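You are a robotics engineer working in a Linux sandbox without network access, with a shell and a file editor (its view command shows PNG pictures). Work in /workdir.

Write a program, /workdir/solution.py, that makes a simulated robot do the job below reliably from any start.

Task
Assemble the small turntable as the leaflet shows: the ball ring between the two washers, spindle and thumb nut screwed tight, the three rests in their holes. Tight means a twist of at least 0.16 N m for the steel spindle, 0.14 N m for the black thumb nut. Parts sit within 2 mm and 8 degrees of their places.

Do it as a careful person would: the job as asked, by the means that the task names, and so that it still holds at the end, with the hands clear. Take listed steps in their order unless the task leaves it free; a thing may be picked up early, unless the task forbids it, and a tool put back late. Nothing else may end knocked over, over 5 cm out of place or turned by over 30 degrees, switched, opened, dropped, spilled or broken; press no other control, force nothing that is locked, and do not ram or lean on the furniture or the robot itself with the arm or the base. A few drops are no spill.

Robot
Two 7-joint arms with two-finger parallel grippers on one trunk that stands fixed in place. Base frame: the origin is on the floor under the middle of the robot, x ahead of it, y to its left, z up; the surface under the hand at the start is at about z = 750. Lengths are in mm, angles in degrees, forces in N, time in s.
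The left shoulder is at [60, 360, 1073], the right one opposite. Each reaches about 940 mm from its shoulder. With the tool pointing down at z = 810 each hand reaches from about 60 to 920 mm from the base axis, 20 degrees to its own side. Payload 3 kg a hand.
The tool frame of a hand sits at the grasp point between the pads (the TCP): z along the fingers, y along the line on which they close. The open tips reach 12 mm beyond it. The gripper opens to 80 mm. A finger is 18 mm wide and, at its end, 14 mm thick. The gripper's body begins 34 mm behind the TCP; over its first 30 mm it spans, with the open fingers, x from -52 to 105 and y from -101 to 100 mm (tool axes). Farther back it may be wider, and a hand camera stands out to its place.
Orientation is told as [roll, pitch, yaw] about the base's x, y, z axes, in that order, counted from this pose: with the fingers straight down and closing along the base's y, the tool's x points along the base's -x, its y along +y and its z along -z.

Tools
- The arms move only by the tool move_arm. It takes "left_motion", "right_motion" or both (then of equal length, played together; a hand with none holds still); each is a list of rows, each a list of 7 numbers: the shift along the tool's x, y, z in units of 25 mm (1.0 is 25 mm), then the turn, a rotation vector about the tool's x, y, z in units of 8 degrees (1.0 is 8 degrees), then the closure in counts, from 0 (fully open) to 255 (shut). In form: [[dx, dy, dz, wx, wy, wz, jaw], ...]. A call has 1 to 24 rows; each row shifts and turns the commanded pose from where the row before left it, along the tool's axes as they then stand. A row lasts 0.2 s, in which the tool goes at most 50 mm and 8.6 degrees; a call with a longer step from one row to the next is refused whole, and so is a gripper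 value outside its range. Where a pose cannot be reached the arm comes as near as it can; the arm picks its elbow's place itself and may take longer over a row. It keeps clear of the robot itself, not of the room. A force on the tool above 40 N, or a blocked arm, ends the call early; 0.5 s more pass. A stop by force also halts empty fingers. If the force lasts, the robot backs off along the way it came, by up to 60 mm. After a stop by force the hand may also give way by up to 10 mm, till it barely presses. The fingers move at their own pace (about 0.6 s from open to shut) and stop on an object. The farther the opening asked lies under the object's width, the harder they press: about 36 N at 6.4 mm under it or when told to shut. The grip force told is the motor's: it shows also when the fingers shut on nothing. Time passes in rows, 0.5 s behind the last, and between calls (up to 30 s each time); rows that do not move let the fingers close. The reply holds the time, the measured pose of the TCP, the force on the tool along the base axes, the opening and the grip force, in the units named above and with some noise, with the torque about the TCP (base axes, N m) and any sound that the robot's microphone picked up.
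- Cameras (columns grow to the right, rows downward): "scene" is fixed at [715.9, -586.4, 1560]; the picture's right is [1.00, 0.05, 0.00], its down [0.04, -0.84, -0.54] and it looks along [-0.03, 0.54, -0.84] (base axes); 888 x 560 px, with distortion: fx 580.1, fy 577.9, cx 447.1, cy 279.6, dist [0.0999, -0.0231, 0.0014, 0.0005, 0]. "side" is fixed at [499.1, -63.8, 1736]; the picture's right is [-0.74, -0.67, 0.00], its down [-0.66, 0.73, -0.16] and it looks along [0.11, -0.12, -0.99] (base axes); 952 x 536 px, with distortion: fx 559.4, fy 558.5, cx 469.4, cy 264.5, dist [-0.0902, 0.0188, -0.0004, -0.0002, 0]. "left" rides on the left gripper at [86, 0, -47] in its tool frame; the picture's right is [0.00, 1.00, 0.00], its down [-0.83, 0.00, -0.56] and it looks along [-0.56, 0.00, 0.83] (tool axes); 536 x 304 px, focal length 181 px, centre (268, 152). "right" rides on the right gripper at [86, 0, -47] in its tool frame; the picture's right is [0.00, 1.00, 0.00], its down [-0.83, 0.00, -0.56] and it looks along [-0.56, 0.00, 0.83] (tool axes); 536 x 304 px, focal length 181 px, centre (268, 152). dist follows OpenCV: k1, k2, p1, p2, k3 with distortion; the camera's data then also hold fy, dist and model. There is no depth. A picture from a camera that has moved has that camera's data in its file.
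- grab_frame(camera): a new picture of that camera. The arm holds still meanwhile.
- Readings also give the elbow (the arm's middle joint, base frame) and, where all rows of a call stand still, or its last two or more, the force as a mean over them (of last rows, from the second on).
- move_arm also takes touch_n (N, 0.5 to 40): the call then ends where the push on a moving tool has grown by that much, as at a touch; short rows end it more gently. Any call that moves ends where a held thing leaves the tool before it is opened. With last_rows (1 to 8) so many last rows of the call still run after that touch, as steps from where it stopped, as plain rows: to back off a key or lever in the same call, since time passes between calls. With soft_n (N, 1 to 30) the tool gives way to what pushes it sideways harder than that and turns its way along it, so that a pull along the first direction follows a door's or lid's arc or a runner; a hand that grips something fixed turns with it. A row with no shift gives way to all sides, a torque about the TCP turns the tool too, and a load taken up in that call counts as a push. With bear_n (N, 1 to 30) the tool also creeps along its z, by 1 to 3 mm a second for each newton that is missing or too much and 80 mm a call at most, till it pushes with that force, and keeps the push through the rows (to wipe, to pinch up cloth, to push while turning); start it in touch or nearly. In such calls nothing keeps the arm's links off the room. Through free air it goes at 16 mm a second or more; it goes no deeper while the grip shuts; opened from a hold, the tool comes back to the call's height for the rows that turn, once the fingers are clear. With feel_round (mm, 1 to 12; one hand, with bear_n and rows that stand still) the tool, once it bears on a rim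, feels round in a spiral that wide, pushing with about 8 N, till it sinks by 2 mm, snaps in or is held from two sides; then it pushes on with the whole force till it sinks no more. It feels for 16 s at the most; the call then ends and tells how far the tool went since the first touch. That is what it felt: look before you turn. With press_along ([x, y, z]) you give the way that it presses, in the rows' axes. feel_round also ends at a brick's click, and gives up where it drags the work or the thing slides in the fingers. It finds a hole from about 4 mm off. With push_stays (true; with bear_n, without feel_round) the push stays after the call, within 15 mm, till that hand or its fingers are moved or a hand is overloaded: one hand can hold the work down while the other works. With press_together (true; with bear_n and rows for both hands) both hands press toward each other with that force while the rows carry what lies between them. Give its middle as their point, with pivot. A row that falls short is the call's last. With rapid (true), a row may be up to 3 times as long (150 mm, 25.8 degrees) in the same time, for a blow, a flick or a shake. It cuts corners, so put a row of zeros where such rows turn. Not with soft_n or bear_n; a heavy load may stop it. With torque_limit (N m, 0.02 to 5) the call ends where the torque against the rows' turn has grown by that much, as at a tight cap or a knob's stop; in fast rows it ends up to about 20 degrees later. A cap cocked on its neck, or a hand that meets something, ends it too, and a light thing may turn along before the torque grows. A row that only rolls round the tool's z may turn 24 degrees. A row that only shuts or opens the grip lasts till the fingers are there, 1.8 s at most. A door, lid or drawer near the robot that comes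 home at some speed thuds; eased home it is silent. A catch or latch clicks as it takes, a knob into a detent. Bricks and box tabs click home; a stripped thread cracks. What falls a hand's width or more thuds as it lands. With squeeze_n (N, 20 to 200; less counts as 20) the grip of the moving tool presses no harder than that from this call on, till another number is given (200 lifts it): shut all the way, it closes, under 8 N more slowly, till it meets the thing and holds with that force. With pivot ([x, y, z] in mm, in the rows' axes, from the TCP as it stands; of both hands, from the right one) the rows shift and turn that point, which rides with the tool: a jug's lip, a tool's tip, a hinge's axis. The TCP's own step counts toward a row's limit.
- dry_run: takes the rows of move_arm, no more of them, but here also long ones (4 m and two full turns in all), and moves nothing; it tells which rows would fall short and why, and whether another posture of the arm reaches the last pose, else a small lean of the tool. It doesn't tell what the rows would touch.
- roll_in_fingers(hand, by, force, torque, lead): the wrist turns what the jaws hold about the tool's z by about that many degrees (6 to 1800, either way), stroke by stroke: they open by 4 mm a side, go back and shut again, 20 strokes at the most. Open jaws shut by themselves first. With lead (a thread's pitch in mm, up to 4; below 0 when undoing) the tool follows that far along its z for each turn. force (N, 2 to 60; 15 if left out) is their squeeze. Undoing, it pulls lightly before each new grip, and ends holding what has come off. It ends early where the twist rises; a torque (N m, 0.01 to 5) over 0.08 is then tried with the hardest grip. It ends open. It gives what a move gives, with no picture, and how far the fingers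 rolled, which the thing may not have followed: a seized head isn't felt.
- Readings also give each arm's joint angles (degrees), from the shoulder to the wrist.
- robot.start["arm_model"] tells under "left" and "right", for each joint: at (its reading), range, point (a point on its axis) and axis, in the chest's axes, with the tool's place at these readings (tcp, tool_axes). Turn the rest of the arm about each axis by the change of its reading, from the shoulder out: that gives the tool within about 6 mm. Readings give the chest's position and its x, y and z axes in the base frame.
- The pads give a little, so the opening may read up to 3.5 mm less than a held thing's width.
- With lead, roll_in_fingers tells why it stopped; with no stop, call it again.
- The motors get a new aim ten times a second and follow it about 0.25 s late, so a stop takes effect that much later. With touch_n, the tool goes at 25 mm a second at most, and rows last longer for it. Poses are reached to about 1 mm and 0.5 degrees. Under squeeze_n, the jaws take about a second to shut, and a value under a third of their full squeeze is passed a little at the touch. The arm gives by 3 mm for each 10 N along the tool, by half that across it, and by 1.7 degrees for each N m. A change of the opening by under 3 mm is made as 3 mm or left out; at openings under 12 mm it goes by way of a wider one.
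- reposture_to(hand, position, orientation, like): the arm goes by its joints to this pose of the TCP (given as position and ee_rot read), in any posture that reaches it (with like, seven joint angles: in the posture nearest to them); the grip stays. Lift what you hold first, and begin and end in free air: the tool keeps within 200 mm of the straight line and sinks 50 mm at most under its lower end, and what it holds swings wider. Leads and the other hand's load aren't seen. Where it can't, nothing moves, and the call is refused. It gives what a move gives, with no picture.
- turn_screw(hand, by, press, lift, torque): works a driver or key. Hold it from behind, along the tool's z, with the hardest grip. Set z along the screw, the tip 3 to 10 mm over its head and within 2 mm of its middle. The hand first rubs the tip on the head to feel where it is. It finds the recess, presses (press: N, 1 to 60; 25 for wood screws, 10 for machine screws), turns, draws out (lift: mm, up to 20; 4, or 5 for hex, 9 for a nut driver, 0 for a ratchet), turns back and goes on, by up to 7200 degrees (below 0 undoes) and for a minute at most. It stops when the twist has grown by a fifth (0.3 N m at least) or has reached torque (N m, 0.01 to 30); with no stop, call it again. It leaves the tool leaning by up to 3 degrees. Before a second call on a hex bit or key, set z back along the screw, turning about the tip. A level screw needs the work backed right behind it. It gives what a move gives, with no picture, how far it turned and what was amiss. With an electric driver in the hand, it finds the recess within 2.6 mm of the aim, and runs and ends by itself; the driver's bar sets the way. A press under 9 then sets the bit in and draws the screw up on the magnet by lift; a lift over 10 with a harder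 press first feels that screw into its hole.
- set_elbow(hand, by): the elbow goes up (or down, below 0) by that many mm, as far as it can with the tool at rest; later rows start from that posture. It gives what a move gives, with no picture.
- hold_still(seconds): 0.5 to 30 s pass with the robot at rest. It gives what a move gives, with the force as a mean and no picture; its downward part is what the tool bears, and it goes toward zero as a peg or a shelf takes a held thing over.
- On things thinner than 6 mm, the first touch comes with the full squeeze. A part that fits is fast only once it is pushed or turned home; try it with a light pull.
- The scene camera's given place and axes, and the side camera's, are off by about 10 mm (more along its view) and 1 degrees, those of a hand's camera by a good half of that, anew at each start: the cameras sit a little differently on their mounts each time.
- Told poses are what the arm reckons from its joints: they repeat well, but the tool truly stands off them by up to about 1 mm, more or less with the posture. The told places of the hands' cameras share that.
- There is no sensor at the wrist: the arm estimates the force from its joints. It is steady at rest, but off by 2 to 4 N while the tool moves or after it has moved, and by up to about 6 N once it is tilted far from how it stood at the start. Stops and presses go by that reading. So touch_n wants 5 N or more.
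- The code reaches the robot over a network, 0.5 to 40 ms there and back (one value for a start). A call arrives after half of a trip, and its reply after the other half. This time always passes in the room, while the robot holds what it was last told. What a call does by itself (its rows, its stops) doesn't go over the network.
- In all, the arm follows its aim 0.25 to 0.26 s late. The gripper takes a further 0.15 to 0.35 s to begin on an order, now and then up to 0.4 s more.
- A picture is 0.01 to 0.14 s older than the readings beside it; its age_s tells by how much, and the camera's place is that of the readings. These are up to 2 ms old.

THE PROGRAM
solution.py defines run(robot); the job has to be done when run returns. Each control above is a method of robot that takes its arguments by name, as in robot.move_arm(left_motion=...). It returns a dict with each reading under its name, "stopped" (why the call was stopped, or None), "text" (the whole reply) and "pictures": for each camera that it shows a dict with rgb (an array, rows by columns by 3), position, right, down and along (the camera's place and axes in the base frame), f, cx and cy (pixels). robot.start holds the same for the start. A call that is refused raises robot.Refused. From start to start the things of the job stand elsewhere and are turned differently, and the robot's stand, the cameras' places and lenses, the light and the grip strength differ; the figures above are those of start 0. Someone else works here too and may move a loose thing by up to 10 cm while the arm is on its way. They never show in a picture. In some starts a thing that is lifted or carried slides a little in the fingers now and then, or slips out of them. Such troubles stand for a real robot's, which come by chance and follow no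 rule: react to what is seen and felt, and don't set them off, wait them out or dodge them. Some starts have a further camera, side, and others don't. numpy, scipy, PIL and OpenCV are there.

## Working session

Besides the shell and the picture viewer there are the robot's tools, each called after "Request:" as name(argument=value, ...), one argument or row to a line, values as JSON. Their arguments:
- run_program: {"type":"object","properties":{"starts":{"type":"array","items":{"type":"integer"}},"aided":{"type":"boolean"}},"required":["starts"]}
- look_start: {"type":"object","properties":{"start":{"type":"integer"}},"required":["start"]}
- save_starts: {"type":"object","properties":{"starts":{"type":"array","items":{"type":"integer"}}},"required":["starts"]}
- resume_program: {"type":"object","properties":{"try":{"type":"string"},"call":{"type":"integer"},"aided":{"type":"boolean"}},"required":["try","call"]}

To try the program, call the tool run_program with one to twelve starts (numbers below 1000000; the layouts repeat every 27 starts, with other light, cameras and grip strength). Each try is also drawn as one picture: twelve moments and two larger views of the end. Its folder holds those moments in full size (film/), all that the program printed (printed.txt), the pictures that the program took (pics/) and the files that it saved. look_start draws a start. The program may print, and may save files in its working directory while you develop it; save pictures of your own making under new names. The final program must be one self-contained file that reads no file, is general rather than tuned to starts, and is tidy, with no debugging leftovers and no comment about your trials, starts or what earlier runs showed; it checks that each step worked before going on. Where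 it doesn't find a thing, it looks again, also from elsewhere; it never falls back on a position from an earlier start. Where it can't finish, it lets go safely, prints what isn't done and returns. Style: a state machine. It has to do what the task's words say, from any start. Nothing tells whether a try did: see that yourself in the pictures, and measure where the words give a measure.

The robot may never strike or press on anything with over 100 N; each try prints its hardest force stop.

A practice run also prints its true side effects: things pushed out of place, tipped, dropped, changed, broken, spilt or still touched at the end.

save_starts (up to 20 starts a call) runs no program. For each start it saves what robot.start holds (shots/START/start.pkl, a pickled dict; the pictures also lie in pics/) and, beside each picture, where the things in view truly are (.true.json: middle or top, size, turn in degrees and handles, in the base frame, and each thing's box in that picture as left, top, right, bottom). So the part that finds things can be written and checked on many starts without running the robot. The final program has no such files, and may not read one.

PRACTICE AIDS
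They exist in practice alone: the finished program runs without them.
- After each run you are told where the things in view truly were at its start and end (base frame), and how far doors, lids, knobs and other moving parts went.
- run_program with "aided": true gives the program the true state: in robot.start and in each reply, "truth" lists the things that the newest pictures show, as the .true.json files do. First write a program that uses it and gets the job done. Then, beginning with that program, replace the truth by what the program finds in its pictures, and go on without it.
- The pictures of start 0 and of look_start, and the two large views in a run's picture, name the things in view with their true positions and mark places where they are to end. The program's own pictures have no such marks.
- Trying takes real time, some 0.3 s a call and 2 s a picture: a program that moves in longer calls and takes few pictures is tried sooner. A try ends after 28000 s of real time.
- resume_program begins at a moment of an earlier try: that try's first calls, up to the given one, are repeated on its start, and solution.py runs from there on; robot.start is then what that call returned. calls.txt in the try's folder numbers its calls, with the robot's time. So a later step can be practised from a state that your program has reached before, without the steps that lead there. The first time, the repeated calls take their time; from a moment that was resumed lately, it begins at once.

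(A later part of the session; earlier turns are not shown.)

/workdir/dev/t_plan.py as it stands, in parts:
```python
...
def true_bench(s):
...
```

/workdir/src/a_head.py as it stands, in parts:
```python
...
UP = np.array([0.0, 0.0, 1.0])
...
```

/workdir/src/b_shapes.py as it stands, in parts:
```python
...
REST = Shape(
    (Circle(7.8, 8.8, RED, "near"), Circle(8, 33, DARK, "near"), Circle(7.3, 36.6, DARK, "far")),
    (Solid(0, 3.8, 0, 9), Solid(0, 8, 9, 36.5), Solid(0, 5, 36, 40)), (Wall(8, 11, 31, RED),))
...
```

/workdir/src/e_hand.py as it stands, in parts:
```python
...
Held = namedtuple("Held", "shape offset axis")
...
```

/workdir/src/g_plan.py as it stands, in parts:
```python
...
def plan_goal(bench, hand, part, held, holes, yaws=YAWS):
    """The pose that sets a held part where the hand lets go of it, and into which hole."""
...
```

Request:
run_program(
  starts=[19,8,9,4],
  aided=true,
)

```text
start 19: the program ran to its end; ended at 822 s after 344 calls; force stops 0; side effects: none; picture: runs/029_start19/film.png
truly, at the start (base frame, mm): iron turntable foot middle [688.0, 123.0, 767.0], turned 115.0 degrees; steel washer middle [692.0, -138.0, 776.0], turned -25.0 degrees; brass ball ring middle [750.0, -15.0, 777.0], turned -25.0 degrees; steel washer middle [721.0, -76.0, 776.0], turned -25.0 degrees; turntable head middle [465.0, 163.0, 761.0], turned 145.0 degrees; red pot rest middle [792.0, -99.0, 777.0], turned -25.0 degrees; red pot rest middle [773.0, -140.0, 777.0], turned -25.0 degrees; red pot rest middle [753.0, -182.0, 777.0], turned -25.0 degrees; steel spindle middle [822.0, -37.0, 791.0], turned 155.0 degrees; black thumb nut middle [648.0, -10.0, 755.0], turned -110.0 degrees; small turntable leaflet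 middle [852.0, 310.0, 883.0], turned -51.0 degrees; parts holder middle [756.0, -92.0, 763.0], turned -25.0 degrees
truly, at the end (base frame, mm): iron turntable foot middle [687.0, 122.0, 767.0], turned 113.0 degrees; steel washer middle [688.0, 122.0, 808.0], turned 4.0 degrees; brass ball ring middle [687.0, 122.0, 803.0], turned -11.0 degrees; steel washer middle [688.0, 122.0, 798.0], turned 19.0 degrees; turntable head middle [688.0, 122.0, 821.0], turned 160.0 degrees; red pot rest middle [671.0, 75.0, 830.0], turned 6.0 degrees; red pot rest middle [656.0, 161.0, 830.0], turned 50.0 degrees; red pot rest middle [737.0, 130.0, 830.0], turned 170.0 degrees; steel spindle middle [687.0, 122.0, 809.0], turned -76.0 degrees; black thumb nut middle [687.0, 122.0, 840.0], turned 175.0 degrees
The spindle is tight: the twist rose to 0.28 N m.
The nut is tight: the twist rose to 0.26 N m.
The turntable is assembled.

start 8: the program ran to its end; ended at 1356 s after 641 calls; force stops 0; side effects: none; picture: runs/029_start8/film.png
truly, at the start (base frame, mm): iron turntable foot middle [687.0, 108.0, 767.0], turned 60.0 degrees; steel washer middle [687.0, -72.0, 776.0], turned -44.0 degrees; brass ball ring middle [782.0, 25.0, 777.0], turned -44.0 degrees; steel washer middle [734.0, -23.0, 776.0], turned -44.0 degrees; turntable head middle [517.0, 221.0, 761.0], turned -34.0 degrees; red pot rest middle [794.0, -68.0, 777.0], turned -44.0 degrees; red pot rest middle [762.0, -101.0, 777.0], turned -44.0 degrees; red pot rest middle [730.0, -134.0, 777.0], turned -44.0 degrees; steel spindle middle [842.0, -20.0, 791.0], turned 136.0 degrees; black thumb nut middle [498.0, 4.0, 755.0], turned 165.0 degrees; parts holder middle [762.0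, -50.0, 763.0], turned -44.0 degrees
truly, at the end (base frame, mm): iron turntable foot middle [684.0, 109.0, 767.0], turned 60.0 degrees; steel washer middle [685.0, 109.0, 798.0], turned -48.0 degrees; brass ball ring middle [684.0, 109.0, 803.0], turned -62.0 degrees; steel washer middle [684.0, 109.0, 808.0], turned 22.0 degrees; turntable head middle [684.0, 109.0, 821.0], turned -34.0 degrees; red pot rest middle [707.0, 64.0, 830.0], turned 16.0 degrees; red pot rest middle [635.0, 113.0, 830.0], turned -64.0 degrees; red pot rest middle [501.0, 8.0, 758.0], turned -50.0 degrees; steel spindle middle [684.0, 109.0, 809.0], turned -112.0 degrees; black thumb nut middle [684.0, 109.0, 840.0], turned -169.0 degrees
The spindle is tight: the twist rose to 0.28 N m.
The washer has slipped out of the fingers.
The nut is tight: the twist rose to 0.26 N m.
The rest has slipped out of the fingers.
The rest has slipped out of the fingers.
Not finished: PLAN was tried 10 times. Still to fit: rest.

start 9: the program ran to its end; ended at 849 s after 339 calls; force stops 0; side effects: none; picture: runs/029_start9/film.png
truly, at the start (base frame, mm): iron turntable foot middle [677.0, 127.0, 767.0], turned -144.0 degrees; steel washer middle [666.0, -106.0, 776.0], turned -47.0 degrees; brass ball ring middle [765.0, -13.0, 777.0], turned -47.0 degrees; steel washer middle [716.0, -60.0, 776.0], turned -47.0 degrees; turntable head middle [482.0, 202.0, 761.0], turned -138.0 degrees; red pot rest middle [773.0, -107.0, 777.0], turned -47.0 degrees; red pot rest middle [740.0, -138.0, 777.0], turned -47.0 degrees; red pot rest middle [706.0, -170.0, 777.0], turned -47.0 degrees; steel spindle middle [823.0, -61.0, 791.0], turned 133.0 degrees; black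 thumb nut middle [586.0, -30.0, 755.0], turned -82.0 degrees; parts holder middle [742.0, -87.0, 763.0], turned -47.0 degrees; small turntable leaflet middle [818.0, 321.0, 883.0], turned -56.0 degrees
truly, at the end (base frame, mm): iron turntable foot middle [674.0, 127.0, 767.0], turned -149.0 degrees; steel washer middle [674.0, 127.0, 808.0], turned -30.0 degrees; brass ball ring middle [674.0, 127.0, 803.0], turned -3.0 degrees; steel washer middle [674.0, 127.0, 798.0], turned -63.0 degrees; turntable head middle [674.0, 127.0, 821.0], turned -139.0 degrees; red pot rest middle [624.0, 118.0, 830.0], turned -12.0 degrees; red pot rest middle [707.0, 90.0, 830.0], turned -78.0 degrees; red pot rest middle [690.0, 175.0, 830.0], turned 118.0 degrees; steel spindle middle [674.0, 127.0, 809.0], turned -105.0 degrees; black thumb nut middle [674.0, 127.0, 840.0], turned -22.0 degrees; small turntable leaflet middle [818.0, 321.0, 883.0], turned -56.0 degrees
The spindle is tight: the twist rose to 0.28 N m.
The nut is tight: the twist rose to 0.26 N m.
The turntable is assembled.

start 4: the program ran to its end; ended at 777 s after 292 calls; force stops 0; side effects: none; picture: runs/029_start4/film.png
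truly, at the start (base frame, mm): iron turntable foot middle [720.0, -81.0, 767.0], turned -49.0 degrees; steel washer middle [756.0, -281.0, 776.0], turned -38.0 degrees; brass ball ring middle [840.0, -174.0, 777.0], turned -38.0 degrees; steel washer middle [798.0, -227.0, 776.0], turned -38.0 degrees; turntable head middle [576.0, 94.0, 761.0], turned 130.0 degrees; red pot rest middle [862.0, -265.0, 777.0], turned -38.0 degrees; red pot rest middle [834.0, -301.0, 777.0], turned -38.0 degrees; red pot rest middle [806.0, -338.0, 777.0], turned -38.0 degrees; steel spindle middle [904.0, -212.0, 791.0], turned 142.0 degrees; black thumb nut middle [520.0, -55.0, 755.0], turned -36.0 degrees; small turntable leaflet middle [952.0, 55.0, 883.0], turned -41.0 degrees
truly, at the end (base frame, mm): iron turntable foot middle [720.0, -83.0, 767.0], turned -50.0 degrees; steel washer middle [720.0, -82.0, 808.0], turned -25.0 degrees; brass ball ring middle [720.0, -82.0, 803.0], turned -40.0 degrees; steel washer middle [720.0, -83.0, 798.0], turned -40.0 degrees; turntable head middle [720.0, -83.0, 821.0], turned 96.0 degrees; red pot rest middle [740.0, -37.0, 830.0], turned 5.0 degrees; red pot rest middle [749.0, -123.0, 830.0], turned -53.0 degrees; red pot rest middle [670.0, -88.0, 830.0], turned -8.0 degrees; steel spindle middle [720.0, -83.0, 809.0], turned 148.0 degrees; black thumb nut middle [720.0, -83.0, 840.0], turned -35.0 degrees; door lever middle [750.0, 695.0, 1021.0], turned to -0.0 degrees (shut 0.0, open 40.0)
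truly, parts that move: door lever turns from 0 (shut) to 40 (open) degrees: -0 at the start, -0 to -0 on the way, -0 at the end
The spindle is tight: the twist rose to 0.28 N m.
The nut is tight: the twist rose to 0.26 N m.
The turntable is assembled.
```

```bash
cd /workdir && f=runs/029_start8/notes.txt; grep -n "DROPPED" $f | cut -c1-100; grep -A14 "washer RECOVER" $f | cut -c1-200; echo ......; awk '/rest RECOVER/{p=1} p' $f | grep -v "^    \(stock\|cal\|hole\|dry\|stack\|entry\|inspect\)" | sed 's/foot\[[^]]*\]t0//' | cut -c1-170 | head -120
```

```text
68:    DROPPED [733.4 -24.5 794.6] stopped in row 5 (left hand): the held thing left the tool; the c
309:    DROPPED [708.  -10.7 901.1] stopped in row 5 (right hand): the held thing left the tool; the
324:    DROPPED [700.5 -58.8 900.2] stopped in row 5 (right hand): the held thing left the tool; the
#88 t294 1 washer RECOVER 
    DROPPED [733.4 -24.5 794.6] stopped in row 5 (left hand): the held thing left the tool; the commanded pose is now the measured one
#89 t295 1 washer HUNT 
    hunt (([733.55 -41.58 772.84] 21.21 0.67) ([777.22  19.33 761.18] 43.05 0.29) ([683.15 108.56 791.81] 0.00 0.21) ([704.17 170.84 844.61] 39.09 0.15) ([684.8  102.31 778.76] 38.08 0.15))
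    truth washer[687, -74, 776]t0 washer[733, -42, 775]t22
    found [733.5 -42.3 774.7] [-0.03 -0.36  0.93]
#96 t306 1 washer PLAN foot[684, 109, 767]t0 washer[687, -74, 776]t0 washer[733, -42, 775]t22
    dry ([682.42 109.63 811.46] -15.00 30.00) every row is in reach
    dry ([686.28 109.63 811.46] 15.00 -30.00) every row is in reach
    dry ([682.94 107.7  811.46] 45.00 30.00) right hand would fall short: row 10, 11, 12, 13 (row 10: the arm would meet the other arm; short by 20.0 mm and 2.0 degrees; another posture of the ar
    dry ([682.62 108.11 811.46] 30.00 30.00) right hand would fall short: row 10, 11, 12, 13 (row 10: the arm would meet the other arm; short by 20.0 mm and 1.0 degrees; another posture of the ar
    dry ([682.42 108.6  811.46] 15.00 30.00) right hand would fall short: row 10, 11, 12, 13 (row 10: the arm would meet the other arm; short by 31.0 mm and 1.0 degrees; another posture of the ar
    dry ([683.35 107.38 811.46] 60.00 30.00) right hand would fall short: row 10, 11, 12, 13 (row 10: the arm would meet the other arm; short by 21.0 mm and 2.0 degrees; no clear posture reaches 
    dry ([682.35 109.11 811.46] 0.00 30.00) right hand would fall short: row 10, 11, 12, 13 (row 10: the arm would meet the other arm; short by 44.0 mm and 2.0 degrees; another posture of the ar
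    dry ([683.84 107.18 811.46] 75.00 30.00) right hand would fall short: row 10, 11, 12, 13 (row 10: the arm would meet the other arm; short by 27.0 mm and 4.0 degrees; no clear posture reaches 
......
#383 t793 7 rest RECOVER 
    DROPPED [708.  -10.7 901.1] stopped in row 5 (right hand): the held thing left the tool; the commanded pose is now the measured one
#384 t794 7 rest HUNT 
    hunt (([726.42 -42.33 765.91] 0.00 0.88) ([726.43 -42.34 765.92] 0.00 0.87) ([735.88 -55.16 780.97] 90.00 0.29) ([709.86 -22.27 779.5 ] 90.00 0.28) ([742.61 -26.81 75
    truth rest[707, 64, 830]t0 rest[727, -43, 786]t0 rest[730, -135, 777]t0
    found [726.42 -42.33 785.91] [ 0. -0.  1.]
#390 t804 7 rest PLAN  rest[707, 64, 830]t0 rest[727, -43, 786]t0 rest[730, -135, 777]t0
    plan 30.77 ([ 729.88 -132.43  782.  ] 45.00 0) (right 32.00 25 1)
#390 t804 7 rest APPROACH 
    part [-0.14 -1.63  0.  ] 0.98 0.96
#394 t825 7 rest GRASP  rest[707, 64, 830]t0 rest[727, -43, 786]t0 rest[730, -135, 777]t0
    grasp [ 0.06 -0.04  0.3 ] 15.20 34.10
#401 t834 7 rest ALIGN 
    goal 17.00 ([633.88 112.93 835.3 ] 30.00 0.30) 1
    SOUND heard: thud
#403 t838 7 rest RECOVER 
    DROPPED [700.5 -58.8 900.2] stopped in row 5 (right hand): the held thing left the tool; the commanded pose is now the measured one
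#404 t839 7 rest HUNT 
    hunt (([ 721.9  -108.28  774.07] 90.00 0.84) ([ 680.41 -115.03  774.18] 90.00 0.62) ([709.83  66.49 807.03] 0.00 0.53) ([731.37 -19.54 756.81] 46.35 0.22))
    truth rest[707, 64, 830]t0 rest[727, -43, 786]t0 rest[703, -112, 774]t90
    found [ 702.15 -111.47  774.07] [-0.99 -0.16  0.  ]
#410 t850 7 rest PLAN  rest[707, 64, 830]t0 rest[727, -43, 786]t0 rest[703, -112, 774]t90
    plan 24.06 ([726.42 -42.33 796.91] 52.26 0) (right 32.00 31 1)
#410 t850 7 rest APPROACH 
    stray 0.95
#414 t881 7 rest GRASP  rest[707, 64, 830]t0 rest[727, -43, 786]t0 rest[703, -112, 774]t90
    grasp [ 0.28  0.13 -0.21] 14.80 33.60
#418 t887 7 rest ALIGN 
    goal 10.35 ([634.11 113.07 840.79] 30.00 0.10) 1
    held [-0.   0.  -0.2] swing 0 0.64 (0.86 0.68 0.63 0.55 0.41 0.62 0.38 0.73 0.31)
#422 t893 7 rest SEAT  rest[707, 64, 830]t0 rest[634, 113, 874]t0 rest[703, -112, 774]t90
    seat True [ 0.57  0.55 -0.39] (-2.90 -2.10 7.80) None
#430 t905 7 rest INSPECT  rest[707, 64, 830]t0 rest[635, 113, 830]t0 rest[703, -112, 774]t90
#433 t908 8 rest PLAN  rest[707, 64, 830]t0 rest[635, 113, 830]t0 rest[703, -112, 774]t90
    plan 261.37 ([ 703.14 -111.31  780.07] -5.84 8) (right 32.00 19 0)
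#433 t908 8 rest APPROACH 
    stray 0.87
#437 t917 8 rest GRASP  rest[707, 64, 830]t0 rest[635, 113, 830]t0 rest[703, -112, 774]t90
    grasp [ 0.16 -0.29 -0.27] 14.80 34.20
#442 t924 8 rest ALIGN 
    goal inf None None
#442 t924 8 rest SET_DOWN 
#447 t935 8 rest HUNT 
    hunt (([510.09  15.03 758.53] 90.00 0.81) ([477.58 -11.45 758.5 ] 90.00 0.55) ([502.36  17.6  750.14] 59.02 0.23))
    truth rest[707, 64, 830]t0 rest[635, 113, 830]t0 rest[495, 2, 758]t90
    found [494.59   2.38 758.53] [-0.77 -0.63 -0.  ]
#454 t948 8 rest PLAN  rest[707, 64, 830]t0 rest[635, 113, 830]t0 rest[495, 2, 758]t90
    plan 234.91 ([490.72  -0.78 762.53] 39.23 0) (right 32.00 25 0)
#454 t948 8 rest APPROACH 
    stray 0.89
#458 t964 8 rest GRASP  rest[707, 64, 830]t0 rest[635, 113, 830]t0 rest[495, 2, 758]t90
    grasp [-0.22 -0.12  1.07] 14.80 34.10
#462 t970 8 rest ALIGN 
    goal inf None None
#462 t970 8 rest SET_DOWN 
#467 t979 8 rest HUNT 
    hunt (([515.12  21.52 758.25] 90.00 0.85) ([483.13  -5.47 758.17] 90.00 0.59))
    truth rest[707, 64, 830]t0 rest[635, 113, 830]t0 rest[501, 8, 758]t90
    found [499.89   8.56 758.25] [-0.76 -0.65  0.  ]
#474 t991 8 rest PLAN  rest[707, 64, 830]t0 rest[635, 113, 830]t0 rest[501, 8, 758]t90
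    plan 234.11 ([496.08   5.32 763.25] 40.38 0) (right 32.00 25 0)
#474 t991 8 rest APPROACH 
    stray 0.89
#478 t1008 8 rest GRASP  rest[707, 64, 830]t0 rest[635, 113, 830]t0 rest[501, 8, 758]t90
    grasp [ 0.52  0.58 -0.85] 14.40 34.00
#482 t1014 8 rest ALIGN 
    goal inf None None
#482 t1014 8 rest SET_DOWN 
#487 t1023 8 rest HUNT 
    hunt (([514.41  20.07 757.89] 90.00 0.83) ([482.61  -7.37 758.  ] 90.00 0.63))
    truth rest[707, 64, 830]t0 rest[635, 113, 830]t0 rest[500, 6, 758]t90
    found [499.22   7.07 757.89] [-0.76 -0.65  0.  ]
#494 t1034 8 rest PLAN  rest[707, 64, 830]t0 rest[635, 113, 830]t0 rest[500, 6, 758]t90
    plan 234.92 ([495.42   3.82 762.89] 40.55 0) (right 32.00 25 0)
#494 t1034 8 rest APPROACH 
    stray 0.89
#499 t1051 8 rest GRASP  rest[707, 64, 830]t0 rest[635, 113, 830]t0 rest[500, 6, 758]t90
    grasp [0.48 0.48 0.01] 14.80 33.80
#503 t1056 8 rest ALIGN 
    goal inf None None
#503 t1056 8 rest SET_DOWN 
#508 t1066 8 rest HUNT 
    hunt (([515.1   18.98 758.14] 90.00 0.86) ([482.83  -7.87 758.19] 90.00 0.56) ([481.21  -3.45 756.29] 90.00 0.39) ([496.83  11.55 754.18] 47.86 0.13))
    truth rest[707, 64, 830]t0 rest[635, 113, 830]t0 rest[500, 6, 758]t90
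    found [499.75   6.16 758.14] [-0.77 -0.64  0.  ]
#515 t1078 8 rest PLAN  rest[707, 64, 830]t0 rest[635, 113, 830]t0 rest[500, 6, 758]t90
    plan 234.36 ([495.91   2.96 763.14] 39.86 0) (right 32.00 25 0)
#515 t1078 8 rest APPROACH 
    stray 0.89
#519 t1093 8 rest GRASP  rest[707, 64, 830]t0 rest[635, 113, 830]t0 rest[500, 6, 758]t90
    grasp [-0.81  0.24 -0.34] 14.80 33.50
#523 t1098 8 rest ALIGN 
    goal inf None None
#523 t1098 8 rest SET_DOWN 
#528 t1108 8 rest HUNT 
    hunt (([517.35  20.96 757.96] 90.00 0.82) ([485.49  -6.21 757.9 ] 90.00 0.61))
    truth rest[707, 64, 830]t0 rest[635, 113, 830]t0 rest[503, 8, 758]t90
    found [502.16   7.94 757.96] [-0.76 -0.65  0.  ]
#535 t1120 8 rest PLAN  rest[707, 64, 830]t0 rest[635, 113, 830]t0 rest[503, 8, 758]t90
    plan 234.77 ([498.37   4.69 762.96] 40.61 0) (right 32.00 25 0)
#535 t1120 8 rest APPROACH 
    stray 0.88
#539 t1136 8 rest GRASP  rest[707, 64, 830]t0 rest[635, 113, 830]t0 rest[503, 8, 758]t90
    grasp [0.23 0.11 0.44] 14.80 34.50
#543 t1141 8 rest ALIGN 
    goal inf None None
#543 t1141 8 rest SET_DOWN 
#548 t1150 8 rest HUNT 
    hunt (([515.31  20.85 757.91] 90.00 0.83) ([482.95  -5.87 757.96] 90.00 0.61) ([497.95  17.18 744.43] 34.41 0.26))
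    truth rest[707, 64, 830]t0 rest[635, 113, 830]t0 rest[501, 8, 758]t90
    found [499.89   8.11 757.91] [-0.77 -0.64  0.  ]
#555 t1162 8 rest PLAN  rest[707, 64, 830]t0 rest[635, 113, 830]t0 rest[501, 8, 758]t90
    plan 234.87 ([496.04   4.93 762.91] 39.55 0) (right 32.00 25 0)
#555 t1162 8 rest APPROACH 
    stray 0.89
#560 t1178 8 rest GRASP  rest[707, 64, 830]t0 rest[635, 113, 830]t0 rest[501, 8, 758]t90
    grasp [0.86 0.27 0.59] 14.80 34.00
#564 t1184 8 rest ALIGN 
    goal inf None None
#564 t1184 8 rest SET_DOWN 
```

```bash
cd /workdir && cat > dev/t_steep.py <<'EOF'
__name__='x';exec(open('/workdir/dev/t_plan.py').read())
for s in eval(sys.argv[1]):
    b,hands=true_bench(s)
    b.loose=[p for p in b.loose if p.kind=='rest'][:1];b.done=8;b.filled=[1,2];part=b.loose[0];part.place=part.place+[0,-400,0]
    out=[]
    for h in hands:
      for lean in(-75,-88):
        ax=np.array([-np.sin(np.radians(lean)),0,-np.cos(np.radians(lean))]);held=Held(REST,5*UP-25*ax,ax);row=''
        for a in range(0,360,20):
            b.head_turn=a;c=plan_goal(b,h,part,held,[0]);row+='.' if c.pose is None else str(min(9,int((c.cost-(lean/15)**2)/5)))
        out.append(h.side[0]+' '+row)
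    print(s,b.foot[:2],len(b.leaflet) and b.leaflet[0,0]<1200,'  '.join(out),flush=True)
EOF
(python dev/t_steep.py "range(0,27,2)" > /tmp/a.txt & python dev/t_steep.py "range(1,27,2)" > /tmp/b.txt; wait; sort -n /tmp/a.txt /tmp/b.txt)
```

```text
0 [649. -69.] True r ....3333447.533323  r ....534445...65557  l ........743333....  l .........5444.....
1 [655. -88.] True r ....3333447.533323  r ....534445...64446  l ........743335....  l .........5444.....
2 [629. 142.] False r .....533344..4334.  r ......44446..866..  l .323335..54333236.  l .53344....54433...
3 [535.  29.] True r 4...3233344..43332  r ....5334446..64445  l 222334..74333223.5  l .33446...544333...
4 [720. -81.] True r ....333345..53333.  r .....4444....6557.  l ........744336....  l .........5444.....
5 [567. -22.] True r 3..42233347..43332  r ....533445...54444  l 323334..7433323...  l .33446...444335...
6 [567. -35.] True r 3..32233347.543322  r ....433445...54445  l 423334..7433323...  l .43446...444346...
7 [701. -11.] True r .....333447.54333.  r .....44445...6656.  l ........744333....  l .........54445....
8 [687. 108.] False r .....633347..5....  r ......4445........  l ..33335..543333...  l ..4344....44436...
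9 [677. 127.] True r .....633347..4....  r ......5444...9....  l .........5433324..  l ..........54436...
10 [642.  36.] True r .....333347..43333  r .....44445...8655.  l ........7443333...  l .........544435...
11 [588. 113.] True r .....333344..43333  r ......44446..86556  l ....435.744332225.  l .....5...544433...
12 [692.  64.] True r .....533347..4333.  r ......4445...9656.  l ........7443333...  l .........544447...
13 [654.  28.] True r .....333347..43334  r .....44445...6656.  l ........7443333...  l .........544436...
14 [ 583. -137.] True r 3.42233344..533322  r ....334445...45555  l .34544..443335....  l ........64444.....
15 [655.  41.] False r .....333347..4333.  r .....44445...8656.  l .323335.7443333...  l ..4344...544435...
16 [650. -29.] True r ....3333447.543323  r .....44445...65558  l ........743333....  l .........54444....
17 [397.  76.] True r 22443223334...4332  r 34..5333445...5443  l 223334..4433322222  l 333446..6444333232
18 [653.  40.] True r .....333347..43334  r .....44445...8656.  l .....45.7443333...  l .........544435...
19 [688. 123.] True r ......33347..5....  r ......6444........  l .........5433335..  l ..........54435...
20 [ 493. -408.] True r .42233345..433222.  r ..4334457..755434.  l .......5..........  l ..................
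21 [607. -43.] True r 5..63233447.543323  r ....534445...55556  l ........743333....  l .........54434....
22 [682. 112.] True r .....633347..4....  r ......4445...9....  l .........543333...  l ..........44456...
23 [631.  97.] True r .....533344..43334  r ......44446..7556.  l ........74433323..  l .........544434...
24 [648. -40.] True r ....3333447.543323  r ....534445...65557  l ........743333....  l .........54444....
25 [589. -78.] True r 3..32233447.533322  r ....334445...66555  l ........443333....  l ........644434....
26 [633. -86.] True r ...42333447.533323  r ....534445...54446  l ........743333....  l .........4444.....
```

```bash
cd /workdir; wc -l src/*.py; cat src/a_head.py src/b_shapes.py
```

```text
   48 src/a_head.py
  137 src/b_shapes.py
  305 src/c_vision.py
  186 src/d_search.py
  226 src/e_hand.py
  160 src/f_bench.py
   78 src/f_plan.py
  185 src/g_plan.py
  521 src/h_job.py
 1846 total
"""Assemble the small turntable: spindle, washer, ball ring, washer, head, thumb nut, rests.

Every part is a body of revolution, so it is found by matching its circles to the edges in a
picture. Lengths are in mm, angles in degrees, and places in the robot's base frame.
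"""
import re
from collections import Counter, namedtuple
from contextlib import suppress
from dataclasses import dataclass, field
from enum import Enum, auto
from itertools import combinations, combinations_with_replacement, product

import cv2
import numpy as np
from scipy.ndimage import maximum_filter
from scipy.spatial.transform import Rotation

UP = np.array([0.0, 0.0, 1.0])
TABLE_Z = 750.0
STEEP = 45.0


def turn(vector):
    """Rotation matrix of a rotation vector in degrees."""
    return Rotation.from_rotvec(vector, degrees=True).as_matrix()


def heading(degrees):
    return np.array([np.cos(np.radians(degrees)), np.sin(np.radians(degrees)), 0.0])


def bearing(vector):
    return float(np.degrees(np.arctan2(vector[1], vector[0])))


def unit(vectors):
    return vectors / (np.linalg.norm(vectors, axis=-1, keepdims=True) + 1e-9)


def apart(a, b):
    """Horizontal distance of two places."""
    return float(np.hypot(a[0] - b[0], a[1] - b[1]))


def at_height(place, z):
    return np.array([place[0], place[1], z])


# --------------------------------------------------------------------------- the parts' shapes

# A cue tells how the inside of an edge differs from its outside, as weights on the
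# logarithmic brightness, blueness and redness, on a contrast of any kind, and on a dark line.
Cue = namedtuple("Cue", "bright blue red any line", defaults=(0,) * 5)
BLUE, GREY, BRASS = Cue(blue=1.1), Cue(blue=3.0), Cue(blue=-2.5)
DARK, RED, ANY, LINE = Cue(bright=-1.6), Cue(red=2.2), Cue(any=1), Cue(line=1)

Circle = namedtuple("Circle", "radius z cue arc", defaults=("all",))
Wall = namedtuple("Wall", "radius bottom top cue")
Solid = namedtuple("Solid", "bore radius bottom top")


@dataclass(frozen=True)
class Shape:
    """Visible circles, visible cylinder walls and solid rings, about the z axis."""

    circles: tuple
    solids: tuple
    walls: tuple = ()

    def __add__(self, other):
        return Shape(self.circles + other.circles, self.solids + other.solids,
                     self.walls + other.walls)

    def raised(self, by):
        def lift(item):
            return item._replace(bottom=item.bottom + by, top=item.top + by)
        return Shape(tuple(c._replace(z=c.z + by) for c in self.circles),
                     tuple(map(lift, self.solids)), tuple(map(lift, self.walls)))

    def on_any_ground(self, weight=1.0):
        """The same shape, with any contrast counting where its cues count on wood."""
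        def plain(item):
            if item.cue in (LINE, RED, ANY):
                return item
            return item._replace(cue=item.cue._replace(any=weight))
        return Shape(tuple(map(plain, self.circles)), self.solids, tuple(map(plain, self.walls)))

    def hidden(self):
        """The shape as a mere obstacle to sight."""
        return Shape((), self.solids)

    @property
    def height(self):
        return max(solid.top for solid in self.solids)

    @property
    def radius(self):
        return max(solid.radius for solid in self.solids)


FOOT = Shape(
    (Circle(62, 12.5, BLUE, "far"), Circle(61.8, 0.5, BLUE, "near"), Circle(5.2, 33.3, DARK)),
    (Solid(0, 62, 0, 12.5), Solid(5.2, 24, 0, 34)))
SPINDLE = Shape(
    (Circle(20.3, 20.6, GREY, "far"), Circle(20.6, 20, GREY, "near"),
     Circle(10, 56.9, ANY), Circle(9.7, 20.5, ANY, "near")),
    (Solid(0, 4.5, 0, 9), Solid(0, 20.7, 9, 21), Solid(0, 10, 21, 57.5), Solid(0, 4, 57, 68)),
    (Wall(10, 23, 55, ANY),))
WASHER = Shape(
    (Circle(19.6, 3.8, GREY, "far"), Circle(19.7, 3.2, GREY, "near"), Circle(10.3, 3.5, DARK)),
    (Solid(10.3, 20, 0, 4),))
RING = Shape(
    (Circle(20, 4.6, BRASS, "far"), Circle(20, 1.2, BRASS, "near"), Circle(10.3, 4.8, DARK)),
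    (Solid(10.3, 20, 1, 5), Solid(13, 17, 0, 6)))
HEAD = Shape(
    (Circle(74.8, 8.8, GREY, "far"), Circle(69, 9.3, LINE), Circle(60, 9.3, LINE),
     Circle(40, 9.3, LINE), Circle(30, 9.3, LINE), Circle(10.2, 23, DARK)),
    (Solid(10.2, 75, 0, 9), Solid(10.2, 21, 0, 23)))
NUT = Shape(
    (Circle(13.6, 10.7, DARK, "far"), Circle(13.6, 0.7, DARK, "near"), Circle(4.2, 11, DARK)),
    (Solid(4.2, 14, 0, 11),), (Wall(13.7, 2, 9, DARK),))
REST = Shape(
    (Circle(7.8, 8.8, RED, "near"), Circle(8, 33, DARK, "near"), Circle(7.3, 36.6, DARK, "far")),
    (Solid(0, 3.8, 0, 9), Solid(0, 8, 9, 36.5), Solid(0, 5, 36, 40)), (Wall(8, 11, 31, RED),))
HEAD_FROM_AFAR = Shape(
    (Circle(74.8, 8.8, GREY, "far"), Circle(74.8, 6, GREY, "near"), Circle(10.2, 23, DARK)),
    HEAD.solids)
HOLE = Shape((Circle(4.3, 9, ANY),), (Solid(4.3, 9, 0, 9),))

SHAPES = {"foot": FOOT, "spindle": SPINDLE, "washer": WASHER, "ring": RING, "head": HEAD,
          "nut": NUT, "rest": REST}

# In the air, the lower edges of a part show as well.
IN_THE_AIR = {kind: (SHAPES[kind] + Shape(circles, ())).on_any_ground() for kind, circles in {
    "spindle": (Circle(20.5, 9.2, ANY, "near"), Circle(3.7, 68, ANY, "far")),
    "washer": (Circle(19.8, 0.2, ANY, "near"), Circle(10.3, 0.2, ANY, "far")),
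    "ring": (Circle(10.3, 1, ANY, "far"),), "head": (), "nut": (),
    "rest": (Circle(3.6, 0.4, ANY, "near"),)}.items()}

# A part that has fallen over shows its walls rather than its top.
ON_ITS_SIDE = {
    "spindle": Shape(
        (Circle(4.2, 0.3, ANY), Circle(20.4, 9.3, ANY), Circle(20.4, 20.7, ANY),
         Circle(10, 56.9, ANY), Circle(3.7, 68, ANY)), SPINDLE.solids,
        (Wall(4.5, 1, 8, GREY), Wall(20.7, 10, 20, GREY), Wall(10, 23, 55, GREY),
         Wall(4, 60, 67, GREY))),
    "nut": Shape(
        (Circle(13.6, 0.5, ANY), Circle(13.6, 10.5, ANY)), NUT.solids, NUT.walls),
    "rest": Shape(
        (Circle(3.6, 0.3, ANY), Circle(7.8, 9.2, ANY), Circle(8, 33, ANY), Circle(5, 39, ANY)),
        REST.solids, (Wall(3.8, 1, 8, RED), Wall(8, 11, 31, RED), Wall(7.6, 34, 37, DARK)))}

# The tilts in which each part can lie on a level surface, or leaning on a low edge.
LEVEL_TILTS = {"spindle": (0, 29, 106.5), "washer": (0,), "ring": (0,), "head": (0,),
               "nut": (0, 90), "rest": (0, 90)}
LEANING_TILTS = {"spindle": (75,), "washer": (28,), "ring": (28,), "head": (12,),
                 "nut": (35,), "rest": (50,)}


def tilt_of(axis):
    return float(np.degrees(np.arccos(np.clip(axis[2], -1, 1))))


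def tilted(tilt, toward):
    return turn(tilt * heading(toward + 90)) @ UP


def looks(kind, axis):
    """The shape by which a part is known on any ground when its axis points this way."""
    if tilt_of(axis) > STEEP and kind in ON_ITS_SIDE:
        return ON_ITS_SIDE[kind].on_any_ground(0.6)
    return (HEAD_FROM_AFAR if kind == "head" else SHAPES[kind]).on_any_ground(0.8)


# Where the parts stand on their holder: kind, x, y about its middle, and height over the table.
HOLDER = (("spindle", 36, 78, 7), ("ring", -38, 68, 24),
          ("washer", -38, 0, 24), ("washer", -38, -68, 24),
          ("rest", 36, 10, 7), ("rest", 36, -36, 7), ("rest", 36, -82, 7))
HOLDER_SIZE = np.array([136.0, 216.0, 16.0])
PEG = Shape((), (Solid(0, 15, 16, 24), Solid(0, 10, 24, 27)))

# The leaflet stands on its long edge and leans back: its width, depth and height.
LEAFLET_SIZE = np.array([420.0, 134.0, 265.0])
```

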